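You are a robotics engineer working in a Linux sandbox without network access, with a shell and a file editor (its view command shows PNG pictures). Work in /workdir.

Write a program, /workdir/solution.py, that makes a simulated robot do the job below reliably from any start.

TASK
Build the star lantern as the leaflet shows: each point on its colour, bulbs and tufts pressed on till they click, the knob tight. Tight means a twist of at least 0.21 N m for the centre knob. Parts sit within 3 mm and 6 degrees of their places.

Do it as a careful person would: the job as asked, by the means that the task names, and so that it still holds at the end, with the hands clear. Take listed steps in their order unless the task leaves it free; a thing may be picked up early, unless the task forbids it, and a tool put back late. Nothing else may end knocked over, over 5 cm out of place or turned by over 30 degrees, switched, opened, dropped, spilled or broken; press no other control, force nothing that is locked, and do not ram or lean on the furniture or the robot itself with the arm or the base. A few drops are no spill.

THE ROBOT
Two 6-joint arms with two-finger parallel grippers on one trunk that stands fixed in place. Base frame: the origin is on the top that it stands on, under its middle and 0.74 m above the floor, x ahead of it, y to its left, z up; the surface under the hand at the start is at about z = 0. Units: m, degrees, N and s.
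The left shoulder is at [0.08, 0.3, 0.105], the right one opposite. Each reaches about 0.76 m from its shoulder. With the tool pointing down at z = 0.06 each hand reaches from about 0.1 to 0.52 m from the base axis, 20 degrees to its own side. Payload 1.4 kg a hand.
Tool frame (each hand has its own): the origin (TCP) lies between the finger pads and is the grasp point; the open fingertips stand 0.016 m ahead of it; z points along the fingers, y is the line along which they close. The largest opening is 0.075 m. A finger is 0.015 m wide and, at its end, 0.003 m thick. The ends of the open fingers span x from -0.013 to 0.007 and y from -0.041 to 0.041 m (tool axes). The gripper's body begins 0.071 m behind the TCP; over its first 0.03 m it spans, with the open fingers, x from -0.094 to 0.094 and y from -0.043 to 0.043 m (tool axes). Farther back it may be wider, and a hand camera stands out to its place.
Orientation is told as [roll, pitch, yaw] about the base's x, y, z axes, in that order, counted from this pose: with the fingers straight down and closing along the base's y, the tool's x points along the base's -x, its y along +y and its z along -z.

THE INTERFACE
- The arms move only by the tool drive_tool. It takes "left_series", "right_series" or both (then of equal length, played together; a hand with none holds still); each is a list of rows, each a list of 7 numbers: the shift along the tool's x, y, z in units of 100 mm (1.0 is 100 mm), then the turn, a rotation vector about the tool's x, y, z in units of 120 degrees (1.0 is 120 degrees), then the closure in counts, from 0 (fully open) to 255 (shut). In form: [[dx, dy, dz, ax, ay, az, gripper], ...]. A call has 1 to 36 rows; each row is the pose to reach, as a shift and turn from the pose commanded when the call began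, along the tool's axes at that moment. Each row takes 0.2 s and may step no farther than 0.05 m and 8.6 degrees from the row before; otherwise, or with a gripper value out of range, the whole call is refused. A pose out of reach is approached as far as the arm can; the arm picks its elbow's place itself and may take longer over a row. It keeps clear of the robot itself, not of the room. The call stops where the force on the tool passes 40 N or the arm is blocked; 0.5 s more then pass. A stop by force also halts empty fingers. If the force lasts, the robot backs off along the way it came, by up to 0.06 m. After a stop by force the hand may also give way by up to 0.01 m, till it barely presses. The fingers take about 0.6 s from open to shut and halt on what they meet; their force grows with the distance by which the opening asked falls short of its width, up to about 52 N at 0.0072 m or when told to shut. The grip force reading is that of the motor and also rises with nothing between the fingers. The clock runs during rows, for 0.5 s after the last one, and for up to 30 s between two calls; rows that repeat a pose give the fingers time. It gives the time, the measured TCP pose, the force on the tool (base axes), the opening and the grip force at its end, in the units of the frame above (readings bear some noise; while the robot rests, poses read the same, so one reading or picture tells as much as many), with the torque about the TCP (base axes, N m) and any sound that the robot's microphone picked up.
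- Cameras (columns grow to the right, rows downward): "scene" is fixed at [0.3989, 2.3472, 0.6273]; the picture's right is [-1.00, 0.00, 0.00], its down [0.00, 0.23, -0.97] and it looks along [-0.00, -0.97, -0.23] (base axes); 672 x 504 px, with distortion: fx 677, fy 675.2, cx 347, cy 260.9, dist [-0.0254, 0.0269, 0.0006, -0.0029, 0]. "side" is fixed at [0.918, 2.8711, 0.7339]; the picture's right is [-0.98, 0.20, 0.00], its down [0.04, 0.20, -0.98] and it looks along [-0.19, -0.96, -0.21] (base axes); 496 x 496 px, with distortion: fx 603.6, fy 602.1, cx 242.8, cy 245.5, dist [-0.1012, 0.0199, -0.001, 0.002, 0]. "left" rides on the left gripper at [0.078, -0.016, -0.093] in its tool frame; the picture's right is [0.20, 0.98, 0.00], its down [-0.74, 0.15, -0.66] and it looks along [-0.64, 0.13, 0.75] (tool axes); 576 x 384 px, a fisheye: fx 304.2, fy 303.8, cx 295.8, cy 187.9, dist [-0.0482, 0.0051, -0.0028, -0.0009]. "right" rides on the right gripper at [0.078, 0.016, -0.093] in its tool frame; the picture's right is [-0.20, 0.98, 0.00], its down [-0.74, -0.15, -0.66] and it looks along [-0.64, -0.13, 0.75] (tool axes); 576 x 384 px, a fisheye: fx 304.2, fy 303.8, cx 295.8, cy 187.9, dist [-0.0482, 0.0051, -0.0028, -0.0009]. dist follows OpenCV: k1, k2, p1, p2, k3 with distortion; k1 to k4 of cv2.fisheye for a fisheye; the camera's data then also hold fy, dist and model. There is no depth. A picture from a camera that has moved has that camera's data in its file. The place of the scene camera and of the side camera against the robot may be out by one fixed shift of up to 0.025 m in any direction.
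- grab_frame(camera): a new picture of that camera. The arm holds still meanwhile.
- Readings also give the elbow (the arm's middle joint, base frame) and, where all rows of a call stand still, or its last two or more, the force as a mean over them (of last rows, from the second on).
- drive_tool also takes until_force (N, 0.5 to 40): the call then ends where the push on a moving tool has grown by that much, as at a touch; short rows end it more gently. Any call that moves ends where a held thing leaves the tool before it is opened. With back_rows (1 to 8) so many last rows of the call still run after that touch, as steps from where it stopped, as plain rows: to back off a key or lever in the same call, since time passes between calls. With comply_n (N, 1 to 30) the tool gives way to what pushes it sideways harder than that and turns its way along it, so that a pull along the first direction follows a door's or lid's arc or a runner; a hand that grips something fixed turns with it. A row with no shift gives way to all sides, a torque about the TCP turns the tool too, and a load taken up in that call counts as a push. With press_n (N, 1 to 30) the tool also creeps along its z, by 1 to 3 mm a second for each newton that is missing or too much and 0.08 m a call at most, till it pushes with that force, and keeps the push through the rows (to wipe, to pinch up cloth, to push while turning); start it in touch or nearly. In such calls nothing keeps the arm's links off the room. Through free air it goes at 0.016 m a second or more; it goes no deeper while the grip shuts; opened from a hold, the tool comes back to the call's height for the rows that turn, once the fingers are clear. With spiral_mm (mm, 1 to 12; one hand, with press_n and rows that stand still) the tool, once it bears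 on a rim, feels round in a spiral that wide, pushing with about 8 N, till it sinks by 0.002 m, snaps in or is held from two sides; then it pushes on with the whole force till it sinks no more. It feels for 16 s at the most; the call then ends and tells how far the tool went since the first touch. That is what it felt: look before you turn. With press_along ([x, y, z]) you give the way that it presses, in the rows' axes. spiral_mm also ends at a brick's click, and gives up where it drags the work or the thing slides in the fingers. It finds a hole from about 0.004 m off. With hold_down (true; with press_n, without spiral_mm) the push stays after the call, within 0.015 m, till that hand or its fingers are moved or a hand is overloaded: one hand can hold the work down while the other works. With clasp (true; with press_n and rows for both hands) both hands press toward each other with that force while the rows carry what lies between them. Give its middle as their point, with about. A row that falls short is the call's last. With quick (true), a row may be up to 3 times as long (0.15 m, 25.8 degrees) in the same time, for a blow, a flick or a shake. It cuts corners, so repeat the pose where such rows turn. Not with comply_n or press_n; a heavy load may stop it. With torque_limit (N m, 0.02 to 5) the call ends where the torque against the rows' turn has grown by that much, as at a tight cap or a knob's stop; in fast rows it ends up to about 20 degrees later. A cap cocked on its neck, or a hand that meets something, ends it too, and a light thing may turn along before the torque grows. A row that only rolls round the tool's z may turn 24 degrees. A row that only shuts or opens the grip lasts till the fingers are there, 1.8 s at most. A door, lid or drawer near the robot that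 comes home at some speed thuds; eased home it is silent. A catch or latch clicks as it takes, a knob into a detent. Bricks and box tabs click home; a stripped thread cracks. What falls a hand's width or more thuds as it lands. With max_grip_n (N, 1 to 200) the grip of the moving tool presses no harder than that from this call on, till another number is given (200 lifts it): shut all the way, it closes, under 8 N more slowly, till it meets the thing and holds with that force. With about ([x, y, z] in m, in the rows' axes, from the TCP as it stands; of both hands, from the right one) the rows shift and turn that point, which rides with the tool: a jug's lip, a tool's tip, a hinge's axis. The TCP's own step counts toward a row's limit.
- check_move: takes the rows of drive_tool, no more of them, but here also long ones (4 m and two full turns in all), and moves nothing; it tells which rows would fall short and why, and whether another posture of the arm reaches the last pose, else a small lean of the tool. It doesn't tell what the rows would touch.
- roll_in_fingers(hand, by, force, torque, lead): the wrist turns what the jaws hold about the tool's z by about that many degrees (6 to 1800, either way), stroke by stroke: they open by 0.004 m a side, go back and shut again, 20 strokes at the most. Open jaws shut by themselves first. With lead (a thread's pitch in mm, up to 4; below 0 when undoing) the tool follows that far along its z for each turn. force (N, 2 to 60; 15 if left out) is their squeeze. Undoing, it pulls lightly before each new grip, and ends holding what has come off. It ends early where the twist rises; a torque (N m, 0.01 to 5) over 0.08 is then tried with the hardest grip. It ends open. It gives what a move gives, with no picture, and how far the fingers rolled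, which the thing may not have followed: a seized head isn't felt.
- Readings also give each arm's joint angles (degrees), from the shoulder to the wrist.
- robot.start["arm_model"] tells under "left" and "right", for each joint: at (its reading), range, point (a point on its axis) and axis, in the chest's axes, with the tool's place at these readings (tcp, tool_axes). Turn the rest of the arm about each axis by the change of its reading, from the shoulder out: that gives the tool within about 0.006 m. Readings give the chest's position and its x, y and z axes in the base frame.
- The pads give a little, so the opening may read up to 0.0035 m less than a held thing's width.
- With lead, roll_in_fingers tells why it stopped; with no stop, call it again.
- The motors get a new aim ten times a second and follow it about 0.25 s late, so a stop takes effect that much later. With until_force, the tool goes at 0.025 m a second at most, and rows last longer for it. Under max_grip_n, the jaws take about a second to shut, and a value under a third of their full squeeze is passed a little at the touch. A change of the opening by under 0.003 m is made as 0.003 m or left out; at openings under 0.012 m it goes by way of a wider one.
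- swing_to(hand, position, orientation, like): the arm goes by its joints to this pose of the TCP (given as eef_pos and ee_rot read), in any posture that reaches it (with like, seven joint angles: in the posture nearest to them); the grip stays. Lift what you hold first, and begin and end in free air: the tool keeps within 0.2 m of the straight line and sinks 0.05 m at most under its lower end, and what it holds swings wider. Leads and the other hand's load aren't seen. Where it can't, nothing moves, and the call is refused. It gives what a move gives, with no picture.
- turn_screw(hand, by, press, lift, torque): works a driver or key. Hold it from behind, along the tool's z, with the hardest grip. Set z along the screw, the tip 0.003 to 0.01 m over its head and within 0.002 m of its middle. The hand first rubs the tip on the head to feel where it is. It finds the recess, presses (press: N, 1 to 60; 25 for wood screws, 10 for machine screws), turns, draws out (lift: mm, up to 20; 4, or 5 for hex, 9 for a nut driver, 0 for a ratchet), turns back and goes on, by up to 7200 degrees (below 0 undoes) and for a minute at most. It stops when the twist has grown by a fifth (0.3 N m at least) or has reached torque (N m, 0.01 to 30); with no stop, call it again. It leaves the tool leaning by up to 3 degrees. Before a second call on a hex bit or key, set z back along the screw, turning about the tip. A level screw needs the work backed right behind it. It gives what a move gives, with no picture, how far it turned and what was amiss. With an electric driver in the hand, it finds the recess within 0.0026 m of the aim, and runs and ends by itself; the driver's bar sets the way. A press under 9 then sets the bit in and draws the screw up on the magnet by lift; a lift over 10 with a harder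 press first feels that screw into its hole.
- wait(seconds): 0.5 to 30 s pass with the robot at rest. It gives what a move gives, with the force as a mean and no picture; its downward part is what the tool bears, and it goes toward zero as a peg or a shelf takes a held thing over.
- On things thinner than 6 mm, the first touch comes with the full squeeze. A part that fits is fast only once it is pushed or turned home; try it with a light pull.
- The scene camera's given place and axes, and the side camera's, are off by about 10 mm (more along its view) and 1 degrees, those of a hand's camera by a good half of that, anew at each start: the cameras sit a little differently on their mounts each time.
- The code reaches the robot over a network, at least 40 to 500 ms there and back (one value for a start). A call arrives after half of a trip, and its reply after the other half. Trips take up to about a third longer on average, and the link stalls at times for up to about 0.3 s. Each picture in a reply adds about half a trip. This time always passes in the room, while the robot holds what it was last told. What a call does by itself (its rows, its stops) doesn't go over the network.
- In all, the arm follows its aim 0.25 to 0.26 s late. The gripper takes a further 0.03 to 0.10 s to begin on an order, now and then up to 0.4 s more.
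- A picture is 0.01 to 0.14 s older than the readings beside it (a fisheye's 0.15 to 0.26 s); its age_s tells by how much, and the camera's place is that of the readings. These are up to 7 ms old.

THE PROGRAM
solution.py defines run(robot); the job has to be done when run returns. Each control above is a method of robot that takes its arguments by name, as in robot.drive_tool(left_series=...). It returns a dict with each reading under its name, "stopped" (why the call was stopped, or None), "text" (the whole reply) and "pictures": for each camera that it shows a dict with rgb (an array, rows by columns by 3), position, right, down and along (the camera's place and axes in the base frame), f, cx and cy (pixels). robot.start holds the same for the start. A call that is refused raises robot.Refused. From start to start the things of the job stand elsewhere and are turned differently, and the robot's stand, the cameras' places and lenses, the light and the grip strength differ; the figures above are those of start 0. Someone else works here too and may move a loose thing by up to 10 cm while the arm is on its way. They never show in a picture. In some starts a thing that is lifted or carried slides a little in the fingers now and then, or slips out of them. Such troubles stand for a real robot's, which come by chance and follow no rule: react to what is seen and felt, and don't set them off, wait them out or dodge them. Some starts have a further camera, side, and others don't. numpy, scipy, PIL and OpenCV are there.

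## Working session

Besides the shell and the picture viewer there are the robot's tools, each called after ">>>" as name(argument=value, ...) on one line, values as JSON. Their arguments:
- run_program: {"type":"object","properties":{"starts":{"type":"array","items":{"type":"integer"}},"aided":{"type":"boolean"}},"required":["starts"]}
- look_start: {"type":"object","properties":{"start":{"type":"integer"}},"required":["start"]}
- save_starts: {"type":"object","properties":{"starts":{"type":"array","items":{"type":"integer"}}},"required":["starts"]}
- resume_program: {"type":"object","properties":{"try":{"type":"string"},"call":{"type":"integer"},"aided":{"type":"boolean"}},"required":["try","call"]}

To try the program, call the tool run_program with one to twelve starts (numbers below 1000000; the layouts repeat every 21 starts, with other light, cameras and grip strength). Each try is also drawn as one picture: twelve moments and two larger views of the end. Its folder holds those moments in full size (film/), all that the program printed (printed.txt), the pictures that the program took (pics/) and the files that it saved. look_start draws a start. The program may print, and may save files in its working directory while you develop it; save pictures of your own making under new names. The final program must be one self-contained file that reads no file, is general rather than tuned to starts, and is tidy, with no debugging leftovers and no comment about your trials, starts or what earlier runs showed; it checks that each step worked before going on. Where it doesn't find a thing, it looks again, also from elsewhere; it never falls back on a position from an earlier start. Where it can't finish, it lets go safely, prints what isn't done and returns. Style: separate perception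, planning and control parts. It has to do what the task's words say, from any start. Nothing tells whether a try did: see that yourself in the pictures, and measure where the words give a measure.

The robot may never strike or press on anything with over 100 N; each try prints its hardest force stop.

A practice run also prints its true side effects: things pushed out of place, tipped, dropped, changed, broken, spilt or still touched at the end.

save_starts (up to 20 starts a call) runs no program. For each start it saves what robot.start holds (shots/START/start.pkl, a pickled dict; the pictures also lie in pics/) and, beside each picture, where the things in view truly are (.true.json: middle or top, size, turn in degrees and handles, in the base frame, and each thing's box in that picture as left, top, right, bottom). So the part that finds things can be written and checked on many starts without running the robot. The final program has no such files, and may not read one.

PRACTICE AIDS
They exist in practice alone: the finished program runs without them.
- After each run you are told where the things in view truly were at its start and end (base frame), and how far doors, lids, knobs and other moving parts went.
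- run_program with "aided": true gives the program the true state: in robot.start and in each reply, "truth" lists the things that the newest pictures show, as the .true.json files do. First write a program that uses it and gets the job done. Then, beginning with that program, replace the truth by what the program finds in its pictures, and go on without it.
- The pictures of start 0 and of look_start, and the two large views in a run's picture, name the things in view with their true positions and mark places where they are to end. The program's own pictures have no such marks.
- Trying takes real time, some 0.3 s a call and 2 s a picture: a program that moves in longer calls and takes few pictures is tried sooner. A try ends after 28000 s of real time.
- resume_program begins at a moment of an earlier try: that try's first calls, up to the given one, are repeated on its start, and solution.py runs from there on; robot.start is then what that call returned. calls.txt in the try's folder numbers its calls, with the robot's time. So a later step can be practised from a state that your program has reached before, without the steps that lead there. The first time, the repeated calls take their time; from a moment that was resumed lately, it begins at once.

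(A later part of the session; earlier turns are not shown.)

>>> run_program(starts=[378,379,380,381,382,383,384,385,386,387,388,389])

```text
start 378: the program ran to its end; ended at 1543 s after 876 calls; force stops 0; side effects: none; picture: runs/061_start378/film.png
truly, at the start (base frame, m): star frame middle [0.471, 0.162, 0.039], turned -129.0 degrees; red star point middle [0.639, 0.358, 0.032], turned 45.0 degrees; yellow star point middle [0.35, -0.033, 0.032], turned -42.0 degrees; green star point middle [0.718, 0.282, 0.032], turned 49.0 degrees; blue star point middle [0.531, 0.47, 0.032], turned 47.0 degrees; white star point middle [0.303, -0.145, 0.032], turned -48.0 degrees; centre rosette middle [0.194, -0.241, 0.009], turned -152.0 degrees; lantern bulb middle [0.236, 0.254, 0.022], turned -132.0 degrees; lantern bulb middle [0.208, 0.222, 0.022], turned -132.0 degrees; lantern bulb middle [0.18, 0.191, 0.022], turned -132.0 degrees; lantern bulb middle [0.152, 0.16, 0.022], turned -132.0 degrees; lantern bulb middle [0.125, 0.128, 0.022], turned -132.0 degrees; tinsel tuft middle [0.264, 0.083, 0.014], turned -130.0 degrees; tinsel tuft middle [0.208, 0.046, 0.014], turned -111.0 degrees; tinsel tuft middle [0.239, -0.028, 0.014], turned -138.0 degrees; tinsel tuft middle [0.182, -0.13, 0.014], turned -134.0 degrees
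truly, at the end (base frame, m): star frame middle [0.408, 0.129, 0.039], turned -128.0 degrees; red star point middle [0.47, 0.08, 0.038], turned -38.0 degrees; yellow star point middle [0.375, 0.054, 0.038], turned -110.0 degrees; green star point middle [0.319, 0.135, 0.038], turned 178.0 degrees; blue star point middle [0.379, 0.214, 0.038], turned 106.0 degrees; white star point middle [0.472, 0.18, 0.038], turned 34.0 degrees; centre rosette middle [0.402, 0.132, 0.062], turned -114.0 degrees; lantern bulb middle [0.455, 0.092, 0.03], turned 169.0 degrees; lantern bulb middle [0.384, 0.196, 0.03], turned -144.0 degrees; lantern bulb middle [0.337, 0.135, 0.03], turned -147.0 degrees; lantern bulb middle [0.381, 0.071, 0.03], turned -150.0 degrees; lantern bulb middle [0.457, 0.17, 0.03], turned -112.0 degrees; tinsel tuft middle [0.448, 0.26, 0.025], turned -86.0 degrees; tinsel tuft middle [0.296, 0.215, 0.025], turned -59.0 degrees; tinsel tuft middle [0.538, 0.129, 0.025], turned -108.0 degrees; tinsel tuft middle [0.441, 0.003, 0.025], turned -86.0 degrees
The lantern is built.

start 379: the program ran to its end; ended at 2031 s after 1113 calls; force stops 0; side effects: none; picture: runs/061_start379/film.png
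truly, at the start (base frame, m): star frame middle [0.51, -0.065, 0.039], turned -179.0 degrees; red star point middle [0.786, -0.045, 0.032], turned 0.0 degrees; yellow star point middle [0.284, -0.149, 0.032], turned -86.0 degrees; green star point middle [0.765, -0.179, 0.032], turned 1.0 degrees; blue star point middle [0.741, 0.077, 0.032], turned 0.0 degrees; white star point middle [0.179, -0.225, 0.032], turned -96.0 degrees; centre rosette middle [0.066, -0.129, 0.009], turned 170.0 degrees; lantern bulb middle [0.313, 0.097, 0.022], turned 158.0 degrees; lantern bulb middle [0.274, 0.113, 0.022], turned 158.0 degrees; lantern bulb middle [0.236, 0.129, 0.022], turned 158.0 degrees; lantern bulb middle [0.197, 0.145, 0.022], turned 158.0 degrees; lantern bulb middle [0.158, 0.161, 0.022], turned 158.0 degrees; tinsel tuft middle [0.298, 0.024, 0.014], turned -151.0 degrees; tinsel tuft middle [0.234, 0.016, 0.014], turned -176.0 degrees; tinsel tuft middle [0.153, 0.041, 0.014], turned 168.0 degrees; tinsel tuft middle [0.154, -0.052, 0.014], turned 166.0 degrees
truly, at the end (base frame, m): star frame middle [0.452, -0.081, 0.039], turned 177.0 degrees; red star point middle [0.447, -0.16, 0.038], turned -93.0 degrees; yellow star point middle [0.369, -0.097, 0.038], turned -166.0 degrees; green star point middle [0.406, -0.003, 0.038], turned 123.0 degrees; blue star point middle [0.506, -0.009, 0.038], turned 51.0 degrees; white star point middle [0.531, -0.105, 0.038], turned -20.0 degrees; centre rosette middle [0.452, -0.075, 0.062], turned 152.0 degrees; lantern bulb middle [0.388, -0.092, 0.03], turned 156.0 degrees; lantern bulb middle [0.493, -0.024, 0.03], turned 119.0 degrees; lantern bulb middle [0.416, -0.019, 0.03], turned 147.0 degrees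; lantern bulb middle [0.513, -0.099, 0.03], turned 91.0 degrees; lantern bulb middle [0.448, -0.141, 0.03], turned 65.0 degrees; tinsel tuft middle [0.525, -0.188, 0.025], turned 167.0 degrees; tinsel tuft middle [0.582, -0.04, 0.025], turned -162.0 degrees; tinsel tuft middle [0.326, -0.026, 0.025], turned -167.0 degrees; tinsel tuft middle [0.367, -0.18, 0.025], turned 112.0 degrees
The lantern is built.

start 380: the program ran to its end; ended at 1403 s after 840 calls; force stops 0; side effects: none; picture: runs/061_start380/film.png
truly, at the start (base frame, m): star frame middle [0.475, 0.17, 0.039], turned -130.0 degrees; red star point middle [0.644, 0.362, 0.032], turned 40.0 degrees; yellow star point middle [0.36, -0.051, 0.032], turned -39.0 degrees; green star point middle [0.744, 0.295, 0.032], turned 54.0 degrees; blue star point middle [0.546, 0.474, 0.032], turned 44.0 degrees; white star point middle [0.299, -0.149, 0.032], turned -41.0 degrees; centre rosette middle [0.217, -0.249, 0.009], turned -120.0 degrees; lantern bulb middle [0.211, 0.133, 0.022], turned -159.0 degrees; lantern bulb middle [0.172, 0.118, 0.022], turned -159.0 degrees; lantern bulb middle [0.133, 0.103, 0.022], turned -159.0 degrees; lantern bulb middle [0.094, 0.087, 0.022], turned -159.0 degrees; lantern bulb middle [0.055, 0.072, 0.022], turned -159.0 degrees; tinsel tuft middle [0.272, 0.061, 0.014], turned -153.0 degrees; tinsel tuft middle [0.245, 0.004, 0.014], turned -136.0 degrees; tinsel tuft middle [0.193, -0.019, 0.014], turned -122.0 degrees; tinsel tuft middle [0.233, -0.064, 0.014], turned -99.0 degrees
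truly, at the end (base frame, m): star frame middle [0.475, 0.17, 0.039], turned -130.0 degrees; red star point middle [0.536, 0.119, 0.038], turned -40.0 degrees; yellow star point middle [0.439, 0.096, 0.038], turned -112.0 degrees; green star point middle [0.387, 0.18, 0.038], turned 176.0 degrees; blue star point middle [0.451, 0.255, 0.038], turned 104.0 degrees; white star point middle [0.542, 0.218, 0.038], turned 32.0 degrees; centre rosette middle [0.47, 0.174, 0.062], turned -10.0 degrees; lantern bulb middle [0.455, 0.238, 0.03], turned -129.0 degrees; lantern bulb middle [0.526, 0.209, 0.03], turned -140.0 degrees; lantern bulb middle [0.521, 0.132, 0.03], turned -49.0 degrees; tinsel tuft middle [0.272, 0.061, 0.014], turned -153.0 degrees; tinsel tuft middle [0.245, 0.004, 0.014], turned -136.0 degrees; tinsel tuft middle [0.193, -0.019, 0.014], turned -122.0 degrees; tinsel tuft middle [0.233, -0.064, 0.014], turned -99.0 degrees; tinsel tuft middle [0.186, -0.11, 0.014], turned -96.0 degrees; centre knob middle [0.02, -0.108, 0.011], turned -124.0 degrees
Giving up: the knob fails again and again. Not done: knob, tightening, tuft, tuft, tuft, tuft, tuft.

start 381: the program ran to its end; ended at 1715 s after 1000 calls; force stops 0; side effects: none; picture: runs/061_start381/film.png
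truly, at the start (base frame, m): star frame middle [0.477, 0.171, 0.039], turned -131.0 degrees; red star point middle [0.636, 0.372, 0.032], turned 54.0 degrees; yellow star point middle [0.356, -0.035, 0.032], turned -34.0 degrees; green star point middle [0.773, 0.258, 0.032], turned 47.0 degrees; blue star point middle [0.562, 0.464, 0.032], turned 54.0 degrees; white star point middle [0.279, -0.119, 0.032], turned -42.0 degrees; centre rosette middle [0.2, -0.263, 0.009], turned -104.0 degrees; lantern bulb middle [0.225, 0.082, 0.022], turned -143.0 degrees; lantern bulb middle [0.192, 0.057, 0.022], turned -143.0 degrees; lantern bulb middle [0.158, 0.032, 0.022], turned -143.0 degrees; lantern bulb middle [0.124, 0.007, 0.022], turned -143.0 degrees; lantern bulb middle [0.091, -0.018, 0.022], turned -143.0 degrees; tinsel tuft middle [0.27, 0.244, 0.014], turned -122.0 degrees; tinsel tuft middle [0.265, 0.052, 0.014], turned -143.0 degrees; tinsel tuft middle [0.146, 0.112, 0.014], turned -120.0 degrees; tinsel tuft middle [0.184, -0.035, 0.014], turned -122.0 degrees
truly, at the end (base frame, m): star frame middle [0.448, 0.169, 0.039], turned -131.0 degrees; red star point middle [0.508, 0.117, 0.038], turned -40.0 degrees; yellow star point middle [0.411, 0.095, 0.038], turned -113.0 degrees; green star point middle [0.36, 0.18, 0.038], turned 175.0 degrees; blue star point middle [0.425, 0.255, 0.038], turned 103.0 degrees; white star point middle [0.517, 0.217, 0.038], turned 31.0 degrees; centre rosette middle [0.443, 0.173, 0.062], turned 21.0 degrees; lantern bulb middle [0.418, 0.112, 0.03], turned -151.0 degrees; lantern bulb middle [0.494, 0.13, 0.03], turned -108.0 degrees; lantern bulb middle [0.428, 0.237, 0.03], turned -39.0 degrees; lantern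 bulb middle [0.5, 0.207, 0.03], turned -68.0 degrees; lantern bulb middle [0.378, 0.178, 0.03], turned -88.0 degrees; tinsel tuft middle [0.341, 0.261, 0.025], turned -133.0 degrees; tinsel tuft middle [0.578, 0.162, 0.025], turned -150.0 degrees; tinsel tuft middle [0.328, 0.103, 0.025], turned -119.0 degrees; tinsel tuft middle [0.475, 0.041, 0.025], turned -79.0 degrees
The lantern is built.

start 382: the program ran to its end; ended at 1625 s after 930 calls; force stops 0; side effects: none; picture: runs/061_start382/film.png
truly, at the start (base frame, m): star frame middle [0.489, 0.174, 0.039], turned -137.0 degrees; red star point middle [0.648, 0.372, 0.032], turned 53.0 degrees; yellow star point middle [0.339, -0.039, 0.032], turned -41.0 degrees; green star point middle [0.755, 0.302, 0.032], turned 54.0 degrees; blue star point middle [0.421, 0.486, 0.032], turned 47.0 degrees; white star point middle [0.294, -0.148, 0.032], turned -43.0 degrees; centre rosette middle [0.185, -0.205, 0.009], turned -138.0 degrees; tinsel tuft middle [0.303, 0.095, 0.014], turned -104.0 degrees; tinsel tuft middle [0.192, 0.057, 0.014], turned -141.0 degrees; tinsel tuft middle [0.243, 0.02, 0.014], turned -109.0 degrees; tinsel tuft middle [0.121, 0.057, 0.014], turned -144.0 degrees; tinsel tuft middle [0.111, -0.125, 0.014], turned -131.0 degrees; centre knob middle [0.051, -0.077, 0.011], turned -95.0 degrees; bulb block middle [0.109, 0.162, 0.008], turned -142.0 degrees; lantern leaflet middle [0.674, -0.043, 0.133], turned -138.0 degrees
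truly, at the end (base frame, m): star frame middle [0.467, 0.202, 0.039], turned -145.0 degrees; red star point middle [0.513, 0.138, 0.038], turned -54.0 degrees; yellow star point middle [0.413, 0.14, 0.038], turned -127.0 degrees; green star point middle [0.385, 0.235, 0.038], turned 161.0 degrees; blue star point middle [0.465, 0.292, 0.038], turned 89.0 degrees; white star point middle [0.544, 0.232, 0.038], turned 17.0 degrees; centre rosette middle [0.464, 0.207, 0.062], turned -87.0 degrees; tinsel tuft middle [0.544, 0.316, 0.025], turned -51.0 degrees; tinsel tuft middle [0.462, 0.073, 0.025], turned -110.0 degrees; tinsel tuft middle [0.591, 0.164, 0.025], turned -53.0 degrees; tinsel tuft middle [0.386, 0.318, 0.025], turned -21.0 degrees; centre knob middle [0.464, 0.208, 0.081], turned 144.0 degrees; bulb block middle [0.109, 0.162, 0.008], turned -142.0 degrees
The lantern is built.

start 383: the program ran to its end; ended at 1435 s after 820 calls; force stops 0; side effects: none; picture: runs/061_start383/film.png
truly, at the start (base frame, m): star frame middle [0.36, 0.282, 0.039], turned -91.0 degrees; red star point middle [0.341, 0.603, 0.032], turned 78.0 degrees; yellow star point middle [0.466, 0.063, 0.032], turned -3.0 degrees; green star point middle [0.456, 0.603, 0.032], turned 98.0 degrees; blue star point middle [0.195, 0.527, 0.032], turned 103.0 degrees; white star point middle [0.518, -0.057, 0.032], turned 2.0 degrees; centre rosette middle [0.397, -0.169, 0.009], turned -98.0 degrees; lantern bulb middle [0.157, 0.079, 0.022], turned -109.0 degrees; lantern bulb middle [0.143, 0.04, 0.022], turned -109.0 degrees; lantern bulb middle [0.129, 0.0, 0.022], turned -109.0 degrees; lantern bulb middle [0.115, -0.04, 0.022],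 turned -109.0 degrees; tinsel tuft middle [0.264, 0.081, 0.014], turned -95.0 degrees; tinsel tuft middle [0.358, 0.092, 0.014], turned -112.0 degrees; tinsel tuft middle [0.387, -0.046, 0.014], turned -99.0 degrees; tinsel tuft middle [0.269, 0.033, 0.014], turned -87.0 degrees; tinsel tuft middle [0.216, -0.012, 0.014], turned -124.0 degrees
truly, at the end (base frame, m): star frame middle [0.359, 0.282, 0.039], turned -92.0 degrees; red star point middle [0.438, 0.28, 0.038], turned -2.0 degrees; yellow star point middle [0.377, 0.201, 0.038], turned -74.0 degrees; green star point middle [0.283, 0.234, 0.038], turned -146.0 degrees; blue star point middle [0.286, 0.333, 0.038], turned 142.0 degrees; white star point middle [0.381, 0.361, 0.038], turned 71.0 degrees; centre rosette middle [0.352, 0.282, 0.062], turned -39.0 degrees; lantern bulb middle [0.298, 0.245, 0.03], turned -75.0 degrees; lantern bulb middle [0.419, 0.28, 0.03], turned -35.0 degrees; lantern bulb middle [0.375, 0.344, 0.03], turned -23.0 degrees; lantern bulb middle [0.3, 0.322, 0.03], turned -11.0 degrees; tinsel tuft middle [0.307, 0.155, 0.025], turned -84.0 degrees; tinsel tuft middle [0.315, 0.411, 0.025], turned -50.0 degrees; tinsel tuft middle [0.46, 0.199, 0.025], turned -62.0 degrees; tinsel tuft middle [0.218, 0.286, 0.025], turned 2.0 degrees; tinsel tuft middle [0.464, 0.358, 0.025], turned -60.0 degrees
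The lantern is built.

start 384: the program ran to its end; ended at 1796 s after 894 calls; force stops 0; side effects: none; picture: runs/061_start384/film.png
truly, at the start (base frame, m): star frame middle [0.472, 0.172, 0.039], turned -131.0 degrees; red star point middle [0.666, 0.378, 0.032], turned 45.0 degrees; yellow star point middle [0.417, -0.093, 0.032], turned -50.0 degrees; green star point middle [0.75, 0.296, 0.032], turned 25.0 degrees; blue star point middle [0.43, 0.474, 0.032], turned 20.0 degrees; white star point middle [0.247, -0.11, 0.032], turned -45.0 degrees; centre rosette middle [0.194, -0.224, 0.009], turned -128.0 degrees; lantern bulb middle [0.232, 0.107, 0.022], turned -159.0 degrees; lantern bulb middle [0.193, 0.092, 0.022], turned -159.0 degrees; lantern bulb middle [0.153, 0.077, 0.022], turned -159.0 degrees; lantern bulb middle [0.114, 0.062, 0.022], turned -159.0 degrees; lantern bulb middle [0.075, 0.048, 0.022], turned -159.0 degrees; tinsel tuft middle [0.328, 0.013, 0.014], turned -121.0 degrees; tinsel tuft middle [0.302, -0.044, 0.014], turned -124.0 degrees; tinsel tuft middle [0.257, 0.019, 0.014], turned -120.0 degrees; tinsel tuft middle [0.197, -0.012, 0.014], turned -139.0 degrees
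truly, at the end (base frame, m): star frame middle [0.452, 0.178, 0.039], turned -131.0 degrees; red star point middle [0.511, 0.126, 0.038], turned -41.0 degrees; yellow star point middle [0.414, 0.105, 0.038], turned -113.0 degrees; green star point middle [0.363, 0.189, 0.038], turned 175.0 degrees; blue star point middle [0.428, 0.264, 0.038], turned 103.0 degrees; white star point middle [0.519, 0.225, 0.038], turned 31.0 degrees; centre rosette middle [0.447, 0.182, 0.062], turned -65.0 degrees; lantern bulb middle [0.421, 0.121, 0.03], turned -153.0 degrees; lantern bulb middle [0.504, 0.216, 0.03], turned -144.0 degrees; lantern bulb middle [0.432, 0.246, 0.03], turned -87.0 degrees; lantern bulb middle [0.381, 0.188, 0.03], turned -105.0 degrees; lantern bulb middle [0.497, 0.138, 0.03], turned -35.0 degrees; tinsel tuft middle [0.581, 0.17, 0.025], turned -112.0 degrees; tinsel tuft middle [0.477, 0.05, 0.025], turned -97.0 degrees; tinsel tuft middle [0.5, 0.306, 0.025], turned -53.0 degrees; tinsel tuft middle [0.345, 0.271, 0.025], turned -75.0 degrees
The lantern is built.

start 385: the program ran to its end; ended at 1634 s after 933 calls; force stops 0; side effects: none; picture: runs/061_start385/film.png
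truly, at the start (base frame, m): star frame middle [0.466, 0.185, 0.039], turned -132.0 degrees; red star point middle [0.636, 0.367, 0.032], turned 49.0 degrees; yellow star point middle [0.379, -0.041, 0.032], turned -50.0 degrees; green star point middle [0.734, 0.285, 0.032], turned 50.0 degrees; blue star point middle [0.578, 0.484, 0.032], turned 56.0 degrees; white star point middle [0.304, -0.154, 0.032], turned -42.0 degrees; centre rosette middle [0.185, -0.232, 0.009], turned -120.0 degrees; lantern bulb middle [0.182, 0.159, 0.022], turned -109.0 degrees; lantern bulb middle [0.168, 0.119, 0.022], turned -109.0 degrees; lantern bulb middle [0.154, 0.079, 0.022], turned -109.0 degrees; lantern bulb middle [0.141, 0.04, 0.022], turned -109.0 degrees; lantern bulb middle [0.127, 0.0, 0.022], turned -109.0 degrees; tinsel tuft middle [0.284, 0.055, 0.014], turned -141.0 degrees; tinsel tuft middle [0.24, -0.044, 0.014], turned -126.0 degrees; tinsel tuft middle [0.235, 0.024, 0.014], turned -127.0 degrees; tinsel tuft middle [0.195, -0.084, 0.014], turned -135.0 degrees
truly, at the end (base frame, m): star frame middle [0.467, 0.184, 0.039], turned -132.0 degrees; red star point middle [0.526, 0.132, 0.038], turned -42.0 degrees; yellow star point middle [0.428, 0.111, 0.038], turned -114.0 degrees; green star point middle [0.378, 0.198, 0.038], turned 174.0 degrees; blue star point middle [0.444, 0.272, 0.038], turned 102.0 degrees; white star point middle [0.534, 0.231, 0.038], turned 31.0 degrees; centre rosette middle [0.461, 0.189, 0.062], turned -57.0 degrees; tinsel tuft middle [0.361, 0.278, 0.025], turned -94.0 degrees; tinsel tuft middle [0.596, 0.175, 0.025], turned -118.0 degrees; tinsel tuft middle [0.345, 0.121, 0.025], turned -97.0 degrees;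 tinsel tuft middle [0.516, 0.312, 0.025], turned -98.0 degrees; tinsel tuft middle [0.491, 0.057, 0.025], turned -86.0 degrees; centre knob middle [0.462, 0.189, 0.081], turned 83.0 degrees; bulb block middle [0.154, 0.08, 0.008], turned -109.0 degrees
The lantern is built.

start 386: the program ran to its end; ended at 1360 s after 799 calls; force stops 0; side effects: none; picture: runs/061_start386/film.png
truly, at the start (base frame, m): star frame middle [0.442, 0.188, 0.039], turned -129.0 degrees; red star point middle [0.619, 0.359, 0.032], turned 48.0 degrees; yellow star point middle [0.375, -0.062, 0.032], turned -48.0 degrees; green star point middle [0.735, 0.283, 0.032], turned 38.0 degrees; blue star point middle [0.561, 0.456, 0.032], turned 49.0 degrees; white star point middle [0.349, -0.181, 0.032], turned -50.0 degrees; centre rosette middle [0.171, -0.242, 0.009], turned -115.0 degrees; lantern bulb middle [0.214, 0.123, 0.022], turned -135.0 degrees; lantern bulb middle [0.184, 0.093, 0.022], turned -135.0 degrees; lantern bulb middle [0.155, 0.063, 0.022], turned -135.0 degrees; lantern bulb middle [0.125, 0.034, 0.022], turned -135.0 degrees; lantern bulb middle [0.095, 0.004, 0.022], turned -135.0 degrees; tinsel tuft middle [0.27, 0.077, 0.014], turned -106.0 degrees; tinsel tuft middle [0.283, -0.01, 0.014], turned -127.0 degrees; tinsel tuft middle [0.222, -0.035, 0.014], turned -114.0 degrees; tinsel tuft middle [0.269, -0.084, 0.014], turned -169.0 degrees
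truly, at the end (base frame, m): star frame middle [0.441, 0.188, 0.039], turned -129.0 degrees; red star point middle [0.502, 0.139, 0.038], turned -39.0 degrees; yellow star point middle [0.405, 0.113, 0.038], turned -111.0 degrees; green star point middle [0.352, 0.197, 0.038], turned 177.0 degrees; blue star point middle [0.414, 0.273, 0.038], turned 105.0 degrees; white star point middle [0.507, 0.238, 0.038], turned 33.0 degrees; centre rosette middle [0.436, 0.193, 0.062], turned -48.0 degrees; tinsel tuft middle [0.331, 0.278, 0.025], turned -40.0 degrees; tinsel tuft middle [0.47, 0.062, 0.025], turned -98.0 degrees; tinsel tuft middle [0.484, 0.318, 0.025], turned -45.0 degrees; tinsel tuft middle [0.57, 0.185, 0.025], turned -141.0 degrees; tinsel tuft middle [0.322, 0.119, 0.025], turned -62.0 degrees; centre knob middle [0.436, 0.192, 0.081], turned 90.0 degrees; bulb block middle [0.154, 0.065, 0.008], turned -135.0 degrees
The lantern is built.

start 387: the program ran to its end; ended at 3023 s after 1475 calls; force stops 0; side effects: none; picture: runs/061_start387/film.png
truly, at the start (base frame, m): star frame middle [0.536, -0.028, 0.039], turned 177.0 degrees; red star point middle [0.791, 0.003, 0.032], turned 4.0 degrees; yellow star point middle [0.321, -0.068, 0.032], turned -93.0 degrees; green star point middle [0.789, -0.109, 0.032], turned 4.0 degrees; blue star point middle [0.781, 0.17, 0.032], turned -15.0 degrees; white star point middle [0.203, -0.065, 0.032], turned -81.0 degrees; centre rosette middle [0.078, -0.133, 0.009], turned 175.0 degrees; lantern bulb middle [0.328, 0.162, 0.022], turned 166.0 degrees; lantern bulb middle [0.287, 0.173, 0.022], turned 166.0 degrees; lantern bulb middle [0.246, 0.183, 0.022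], turned 166.0 degrees; lantern bulb middle [0.206, 0.194, 0.022], turned 166.0 degrees; lantern bulb middle [0.165, 0.204, 0.022], turned 166.0 degrees; tinsel tuft middle [0.336, 0.053, 0.014], turned 164.0 degrees; tinsel tuft middle [0.285, 0.086, 0.014], turned 161.0 degrees; tinsel tuft middle [0.233, 0.048, 0.014], turned -172.0 degrees; tinsel tuft middle [0.121, -0.022, 0.014], turned -179.0 degrees
truly, at the end (base frame, m): star frame middle [0.355, -0.038, 0.039], turned 167.0 degrees; red star point middle [0.338, -0.115, 0.038], turned -103.0 degrees; yellow star point middle [0.273, -0.04, 0.038], turned -174.0 degrees; green star point middle [0.323, 0.046, 0.038], turned 113.0 degrees; blue star point middle [0.42, 0.023, 0.038], turned 41.0 degrees; white star point middle [0.429, -0.075, 0.038], turned -31.0 degrees; centre rosette middle [0.356, -0.033, 0.062], turned -64.0 degrees; lantern bulb middle [0.414, -0.066, 0.03], turned 179.0 degrees; lantern bulb middle [0.406, 0.012, 0.03], turned 161.0 degrees; lantern bulb middle [0.33, 0.028, 0.03], turned 159.0 degrees; lantern bulb middle [0.291, -0.038, 0.03], turned 141.0 degrees; lantern bulb middle [0.342, -0.097, 0.03], turned 137.0 degrees; tinsel tuft middle [0.41, -0.156, 0.025], turned -159.0 degrees; tinsel tuft middle [0.255, -0.121, 0.025], turned -173.0 degrees; tinsel tuft middle [0.386, 0.1, 0.025], turned -108.0 degrees; tinsel tuft middle [0.491, -0.019, 0.025], turned -114.0 degrees
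The lantern is built.

start 388: the program ran to its end; ended at 1630 s after 895 calls; force stops 0; side effects: none; picture: runs/061_start388/film.png
truly, at the start (base frame, m): star frame middle [0.292, 0.361, 0.039], turned -85.0 degrees; red star point middle [0.295, 0.608, 0.032], turned 95.0 degrees; yellow star point middle [0.389, 0.116, 0.032], turned -10.0 degrees; green star point middle [0.436, 0.617, 0.032], turned 87.0 degrees; blue star point middle [0.188, 0.663, 0.032], turned 97.0 degrees; white star point middle [0.424, -0.004, 0.032], turned -3.0 degrees; centre rosette middle [0.404, -0.122, 0.009], turned -119.0 degrees; lantern bulb middle [0.082, 0.134, 0.022], turned -75.0 degrees; tinsel tuft middle [0.23, 0.142, 0.014], turned -64.0 degrees; tinsel tuft middle [0.289, 0.152, 0.014], turned -87.0 degrees; tinsel tuft middle [0.221, 0.083, 0.014], turned -97.0 degrees; tinsel tuft middle [0.238, 0.013, 0.014], turned -100.0 degrees; tinsel tuft middle [0.254, -0.089, 0.014], turned -63.0 degrees; centre knob middle [0.184, 0.017, 0.011], turned -92.0 degrees; lantern leaflet middle [0.603, 0.411, 0.133], turned -92.0 degrees; bulb block middle [0.104, 0.053, 0.008], turned -75.0 degrees
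truly, at the end (base frame, m): star frame middle [0.319, 0.418, 0.039], turned -84.0 degrees; red star point middle [0.398, 0.427, 0.038], turned 6.0 degrees; yellow star point middle [0.348, 0.34, 0.038], turned -66.0 degrees; green star point middle [0.25, 0.361, 0.038], turned -138.0 degrees; blue star point middle [0.24, 0.459, 0.038], turned 150.0 degrees; white star point middle [0.331, 0.501, 0.038], turned 78.0 degrees; centre rosette middle [0.312, 0.418, 0.062], turned -35.0 degrees; lantern bulb middle [0.34, 0.357, 0.03], turned -7.0 degrees; tinsel tuft middle [0.413, 0.508, 0.025], turned -21.0 degrees; tinsel tuft middle [0.178, 0.403, 0.025], turned 40.0 degrees; tinsel tuft middle [0.257, 0.541, 0.025], turned 17.0 degrees; tinsel tuft middle [0.285, 0.286, 0.025], turned -20.0 degrees; tinsel tuft middle [0.43, 0.35, 0.025], turned -2.0 degrees; centre knob middle [0.313, 0.418, 0.081], turned -154.0 degrees; lantern leaflet middle [0.603, 0.411, 0.133], turned -92.0 degrees; bulb block middle [0.105, 0.056, 0.008], turned -75.0 degrees
The lantern is built.

start 389: the program ran to its end; ended at 1626 s after 998 calls; force stops 0; side effects: none; picture: runs/061_start389/film.png
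truly, at the start (base frame, m): star frame middle [0.482, 0.143, 0.039], turned -137.0 degrees; red star point middle [0.658, 0.405, 0.032], turned 41.0 degrees; yellow star point middle [0.391, -0.08, 0.032], turned -46.0 degrees; green star point middle [0.741, 0.308, 0.032], turned 26.0 degrees; blue star point middle [0.39, 0.41, 0.032], turned 63.0 degrees; white star point middle [0.285, -0.145, 0.032], turned -42.0 degrees; centre rosette middle [0.178, -0.211, 0.009], turned -137.0 degrees; lantern bulb middle [0.139, 0.213, 0.022], turned -102.0 degrees; lantern bulb middle [0.13, 0.172, 0.022], turned -102.0 degrees; lantern bulb middle [0.122, 0.13, 0.022], turned -102.0 degrees; lantern bulb middle [0.113, 0.089, 0.022], turned -102.0 degrees; lantern bulb middle [0.105, 0.048, 0.022], turned -102.0 degrees; tinsel tuft middle [0.312, 0.042, 0.014], turned -137.0 degrees; tinsel tuft middle [0.239, 0.014, 0.014], turned -151.0 degrees; tinsel tuft middle [0.295, -0.039, 0.014], turned -148.0 degrees; tinsel tuft middle [0.175, -0.04, 0.014], turned -165.0 degrees
truly, at the end (base frame, m): star frame middle [0.436, 0.186, 0.039], turned -142.0 degrees; red star point middle [0.485, 0.124, 0.038], turned -51.0 degrees; yellow star point middle [0.384, 0.121, 0.038], turned -124.0 degrees; green star point middle [0.351, 0.214, 0.038], turned 164.0 degrees; blue star point middle [0.429, 0.276, 0.038], turned 92.0 degrees; white star point middle [0.511, 0.22, 0.038], turned 20.0 degrees; centre rosette middle [0.432, 0.191, 0.062], turned -84.0 degrees; tinsel tuft middle [0.562, 0.155, 0.025], turned -137.0 degrees; tinsel tuft middle [0.507, 0.304, 0.025], turned -94.0 degrees; tinsel tuft middle [0.437, 0.056, 0.025], turned -130.0 degrees; tinsel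 tuft middle [0.305, 0.144, 0.025], turned -129.0 degrees; tinsel tuft middle [0.348, 0.297, 0.025], turned -46.0 degrees; centre knob middle [0.432, 0.191, 0.081], turned -167.0 degrees; bulb block middle [0.122, 0.131, 0.008], turned -101.0 degrees
The lantern is built.
```

View /workdir/runs/061_start380/film.png

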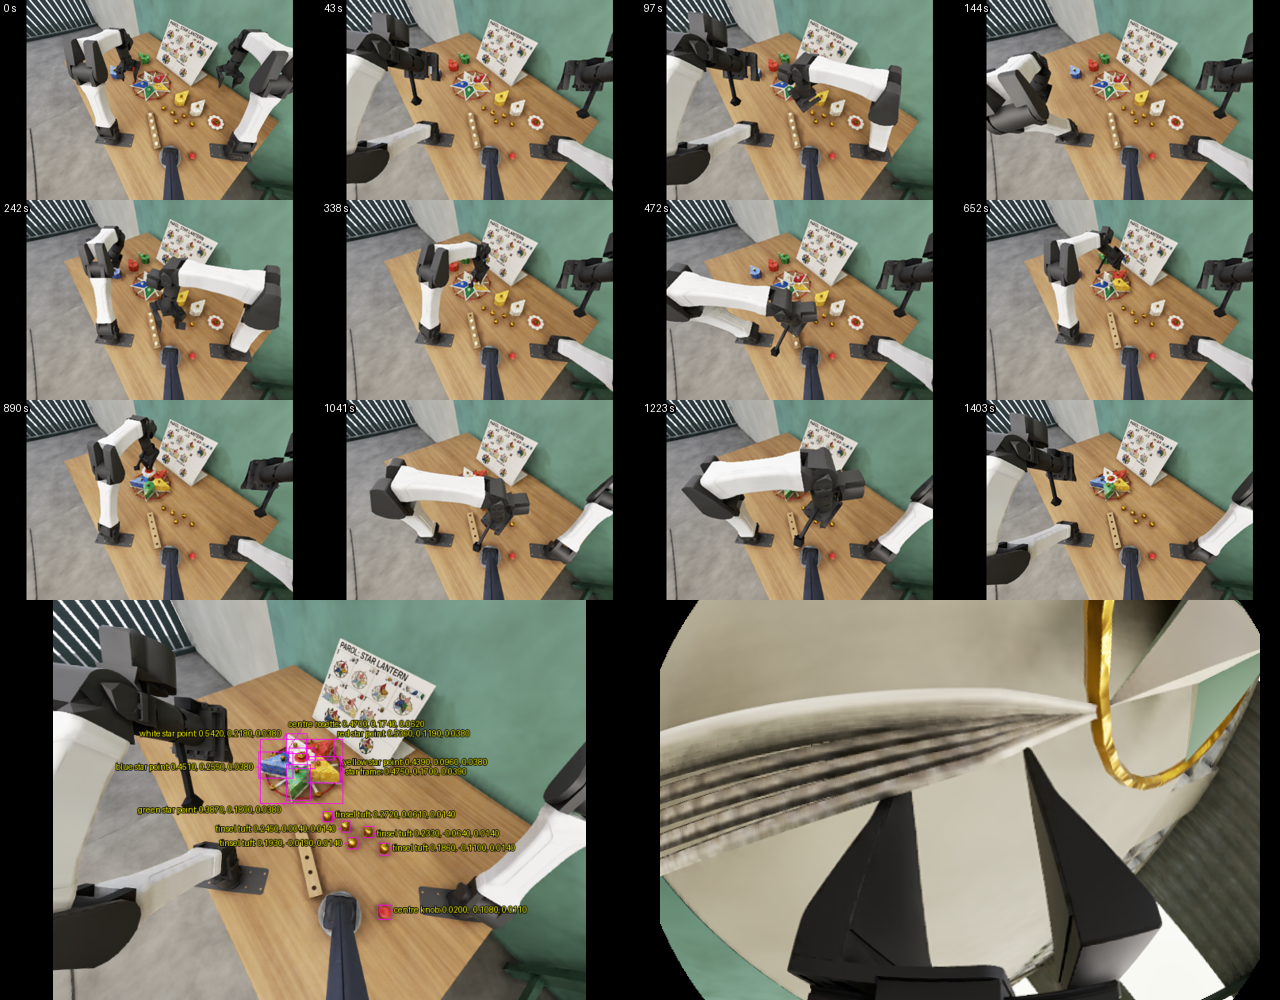

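```bash
cd /workdir && cat runs/061_start380/printed.txt | head; ls runs/061_start380 | head; ls runs/061_start380/pics | tail -5; tail -70 runs/061_start380/calls.txt | cut -c1-170; cat parts/70_task.py
```

```text
Giving up: the knob fails again and again. Not done: knob, tightening, tuft, tuft, tuft, tuft, tuft.
calls.txt
film
film.png
pics
printed.txt
solution.py
638_left.png
640_right.json
640_right.png
642_right.json
642_right.png
771 1268.3 s drive_tool
772 1269.7 s drive_tool
773 1270.8 s drive_tool
774 1272.2 s drive_tool
775 1283.6 s drive_tool
776 1284.3 s swing_to
777 1285.1 s drive_tool
778 1285.9 s swing_to
779 1286.7 s drive_tool
780 1287.5 s swing_to
781 1288.6 s drive_tool
782 1290.0 s drive_tool
783 1291.2 s drive_tool
784 1292.5 s drive_tool
785 1307.0 s drive_tool
786 1308.7 s drive_tool
787 1309.5 s drive_tool
788 1310.2 s swing_to
789 1311.5 s drive_tool
790 1312.2 s drive_tool
791 1313.0 s swing_to
792 1314.2 s drive_tool
793 1314.9 s drive_tool
794 1315.7 s swing_to
795 1316.9 s drive_tool
796 1317.7 s swing_to
797 1318.9 s drive_tool
798 1320.2 s drive_tool
799 1331.2 s drive_tool
800 1331.9 s swing_to
801 1332.7 s drive_tool
802 1333.5 s swing_to
803 1334.2 s drive_tool
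804 1335.0 s swing_to
805 1336.2 s drive_tool
806 1337.5 s drive_tool
807 1349.2 s drive_tool
808 1349.9 s swing_to
809 1350.7 s drive_tool
810 1351.5 s swing_to
811 1352.3 s drive_tool
812 1353.1 s swing_to
813 1354.2 s drive_tool
814 1355.6 s drive_tool
815 1367.0 s drive_tool
816 1367.7 s swing_to
817 1368.5 s drive_tool
818 1369.3 s swing_to
819 1370.1 s drive_tool
820 1370.8 s swing_to
821 1372.0 s drive_tool
822 1373.4 s drive_tool
823 1385.3 s drive_tool
824 1386.1 s swing_to
825 1387.2 s drive_tool
826 1388.0 s swing_to
827 1389.4 s drive_tool
828 1390.2 s drive_tool
829 1390.9 s swing_to
830 1394.6 s drive_tool
831 1395.4 s drive_tool
832 1396.2 s swing_to
833 1397.3 s drive_tool
834 1398.7 s drive_tool
835 1399.5 s drive_tool
836 1400.3 s swing_to
837 1401.1 s drive_tool
838 1401.8 s swing_to
839 1402.6 s drive_tool
840 1403.4 s swing_to


# =============================================================================
# The job
# =============================================================================

STEPS = (["bulb"] * 5 + [f"{colour} point" for colour in ("yellow", "red", "white", "blue", "green")]
         + ["rosette", "knob", "tightening"] + ["tuft"] * 5)
TRIES, SLIDES, AWKWARD_SEAT, AWKWARD_CARRY = 24, 12, 2.5, 10.5


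def kit():
    things = [Thing("frame", frame_shape()), Thing("leaflet", leaflet_shape()), Thing("block", block_shape())]
    things += [Thing("point", point_shape(colour), colour) for colour in ARM_COLOURS]
    things += [Thing("rosette", rosette_shape()), Thing("knob", knob_shape())]
    return things + [Thing(kind, shape) for kind, shape in (("tuft", tuft_shape()), ("bulb", bulb_shape())) for _ in range(5)]


class Builder:
    """Takes the leaflet's steps in their order, and each again after a trouble."""

    def __init__(self, rig):
        self.rig, self.world, self.frame, self.hands = rig, rig.world, rig.frame, Hands(rig)
        self.steps, self.twists = list(STEPS), []
        self.part = self.seat = self.plan = None
        self.failed, self.last_seen, self.slides_left = [], {}, SLIDES

    @property
    def spare(self):
        """The gap that the fingers leave round a loose part; it shrinks each time that no way to the part is found."""
        return SPARE * (1 - min(self.failed.count(None), 3))

    def loose(self, name):
        return [thing for thing in self.world.things if thing.name == name and thing not in self.frame.mounted]

    def free_seats(self, name):
        used = [part.seat[:2, 3] for part in self.frame.mounted if part.name == name]
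        return [seat for seat in SEATS[name] if all(np.linalg.norm(seat[:2, 3] - other) > 0.01 for other in used)]

    def choose(self, name):
        """The loose part of this name that lies on a seat, else the one that is the easiest to mount; and its seat."""
        parts, seats = [thing for thing in self.loose(name) if thing.pose is not None], self.free_seats(name)
        for part, seat in itertools.product(parts, seats):
            if np.linalg.norm((self.frame.pose @ seat - part.pose)[:2, 3]) < 0.02:
                return part, seat

        def costs(thing, place):
            return np.array([grip_costs(room, thing.kind, place).min(1) for room in self.rig.rooms_for(thing).values()])

        sources = np.array([costs(part, part.pose) for part in parts])
        targets = np.array([costs(parts[0], self.frame.pose @ seat) for seat in seats])
        table = (sources[:, None] + targets).min((2, 3)).clip(None, 50)
        order = min(itertools.permutations(range(len(seats)), len(parts)), key=lambda o: (table[range(len(o)), o] ** 2).sum())
        first = table[range(len(order)), order].argmin()
        return parts[first], seats[order[first]]

    def locate(self, name):
        """Looks for the frame and for the loose parts of a name, if they are not known."""
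        for kind in dict.fromkeys(("frame", name)):
            things = self.loose(kind)
            unknown = [thing for thing in things if thing.pose is None]
            if unknown and (kind in self.last_seen or unknown == things):
                look_for(self.rig, unknown, self.last_seen.pop(kind, None))

    def take_arm(self, hand):
        """The arm that is to work, once the other one is out of its way."""
        self.rig.park(self.rig.other(self.rig.arms[hand]))
        return self.rig.arms[hand]

    def lose(self, thing):
        """Gives up the place of a thing, to look for it round there."""
        self.last_seen[thing.name] = (self.rig.arms[thing.holder].tool if thing.holder else thing.pose)[:3, 3]
        for other in list(filter(in_block, self.world.standing())) if in_block(thing) else [thing]:
            self.world.forget(other)

    def shift_frame(self, band):
        """Slides the frame toward a band of distances from an arm, if there is room; returns whether it did."""
        shift = plan_frame_shift(self.world, self.frame, band, 1 + len(self.failed)) if self.slides_left else None
        handle = [self.frame, *(part for part in self.frame.mounted if part.kind in ("rosette", "knob"))][-1]
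        plan = None if shift is None else plan_slide(self.rig.rooms_for(handle), handle.kind, handle.pose, shift)
        if plan:
            log("== slide", plan[0], self.frame.pose[:2, 3], shift * 1000)
            self.slides_left -= 1
            self.hands.slide_frame(self.take_arm(plan[0]), handle, plan[1], shift)
            self.lose(self.frame)
        return plan is not None

    def bring_point_nearer(self, point):
        """Draws a far point toward an arm if there is room; returns whether it did."""
        places = nearer_places(self.world, self.rig.rooms_for(point), point)
        plan = plan_draw(places, self.rig.rooms_for(point, opening=2 * MM), point)
        if plan:
            log("== draw", plan[0], point.pose[:2, 3], plan[3] * 1000)
            self.hands.draw(self.take_arm(plan[0]), point, *plan[1:])
        return plan is not None

    def tip_over(self, point):
        """Tips a fallen point toward its foot; returns whether it did. If there is no other way, small loose parts have to yield."""
        small = [thing for thing in self.world.standing() if thing.shape.radius < SMALL and thing.seat is None and not in_block(thing)]
        plan = plan_tipping(self.rig.rooms_for(point, 2 * MM, self.spare, small * (None in self.failed)), point)
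        if plan:
            log("== tip over", plan[0], point.pose[:2, 3], plan[2][1] * 1000, pitch_of(point.pose @ plan[1]) / DEG)
            self.hands.tip_over(self.take_arm(plan[0]), point, *plan[1:])
            self.lose(point)
        return plan is not None

    def rests_on_seat(self, part, seat):
        """Whether a part that needs no fastening has been seen at its place."""
        sideways, height, turned = self.hands.off_seat(None, part, seat)
        return part.kind in RESTING and sideways < 0.003 and abs(height) < 0.0035 and turned < 5 * DEG

    def fetch(self, name):
        """Picks up the next part of a name, unless it is at its place or something has first to be brought nearer."""
        (self.part, self.seat), self.plan = self.choose(name), None
        if self.rests_on_seat(self.part, self.seat):
            self.world.attach(self.part, self.frame, self.seat)
            return
        if upside_down(self.part) and self.tip_over(self.part):
            return
        goal, self.part.handle = self.frame.pose @ self.seat, self.part.kind
        awkward = min(grip_costs(room, self.part.kind, goal).min() for room in self.rig.rooms_for(self.part).values()) > AWKWARD_SEAT
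        if self.shift_frame(BEST_REACH if awkward or len(self.failed) > 2 else FAIR_REACH):
            return
        self.plan = plan_transfer(self.world, self.rig.rooms_for, self.part, goal, self.spare, self.failed)
        far = self.plan is None or self.plan.cost > AWKWARD_CARRY + 2 * len(self.failed)
        if far and self.part.kind == "point" and not tipped(self.part) and self.bring_point_nearer(self.part):
            return
        if self.plan is None and self.part.kind == "point" and tipped(self.part) and None in self.failed and self.tip_over(self.part):
            return
        if self.plan is None:
            raise Trouble(f"the {name} is out of reach")
        arm, self.part.handle = self.take_arm(self.plan.hand), self.plan.handle
        log("==", name, arm.hand, "cost", round(self.plan.cost, 1), "pitch", round(self.plan.pitch / DEG), self.part.pose[:2, 3], "" if self.plan.staging is None else self.plan.staging[:2, 3], "wall" * (self.plan.handle == "wall"))
        self.hands.pick(arm, self.part, self.plan.grip)

    def deliver(self):
        """Takes the held part to its seat; to the table instead if it is to be gripped anew."""
        part, staging = self.part, self.plan.staging
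        arm = self.take_arm(part.holder)
        target = self.frame.pose @ self.seat if staging is None else staging
        place = easiest_turn(self.rig.rooms_for(part, spare=SPARE / 3)[arm.hand], part, target, staging is None)
        if place is None or self.failed.count(self.plan) > 1 + (part.kind == "bulb"):
            self.put_away(arm, part)
            self.lose(part)
            self.failed.append(self.plan)
        elif staging is None:
            self.hands.mount(arm, part, inverse(self.frame.pose) @ place, self.failed.count(self.plan))
        else:
            self.hands.set_down(arm, part, place)

    def put_away(self, arm, part):
        place = easiest_spot(self.world, self.rig.rooms_for(part)[arm.hand], part)
        if place is None:
            raise Trouble(f"there is no place to put the {part.name} down")
        self.hands.set_down(arm, part, place)

    def tighten(self):
        knob = self.world.one("knob")
        self.plan = plan_stroke(self.rig.rooms_for(knob), knob, self.failed)
        if self.plan is None:
            raise Trouble("no hand can turn the knob")
        log("== tighten", self.plan.hand, np.array([self.plan.pitch, self.plan.heading, self.plan.sweep]) / DEG)
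        self.hands.tighten(self.take_arm(self.plan.hand), knob, self.plan, self.twists)

    def recover(self, trouble):
        """Gets the hands clear and gives up the places of things that have gone."""
        log("!! TROUBLE", trouble)
        gone = [trouble.doubted] if trouble.doubted else []
        if not isinstance(trouble, Missing):
            self.failed.append(self.plan)
        for arm in self.rig.arms.values():
            if not parked(arm):
                gone += filter(None, [self.hands.back_off(arm)])
        for thing in dict.fromkeys(gone):
            self.lose(self.frame if thing in self.frame.mounted else thing)

    def take_step(self, name):
        left = len(self.loose(name))
        self.failed, self.plan = [], None
        for _ in range(TRIES):
            try:
                self.locate(name)
                if name == "tightening":
                    return self.tighten()
                if self.part and self.part.holder:
                    self.deliver()
                else:
                    self.fetch(name)
            except Trouble as trouble:
                self.recover(trouble)
            if len(self.loose(name)) < left:
                return None
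        raise Trouble(f"the {name} fails again and again")

    def build(self):
        while self.steps:
            self.take_step(self.steps[0])
            self.steps.pop(0)
            log_step(self)

    def let_go(self):
        """Puts down what a hand still holds and takes both hands away from the work."""
        for arm in self.rig.arms.values():
            with suppress(Trouble, self.rig.robot.Refused):
                if self.rig.held(arm):
                    self.put_away(arm, self.rig.held(arm))
            with suppress(Trouble, self.rig.robot.Refused):
                self.rig.park(arm)


def run(robot):
    builder = Builder(Rig(robot, World(kit())))
    try:
        look_round(builder.rig)
        builder.build()
    except (Trouble, robot.Refused) as trouble:
        print(f"Giving up: {trouble}. Not done: {', '.join(builder.steps)}.")
    else:
        print("The lantern is built.")
    finally:
        builder.let_go()
```

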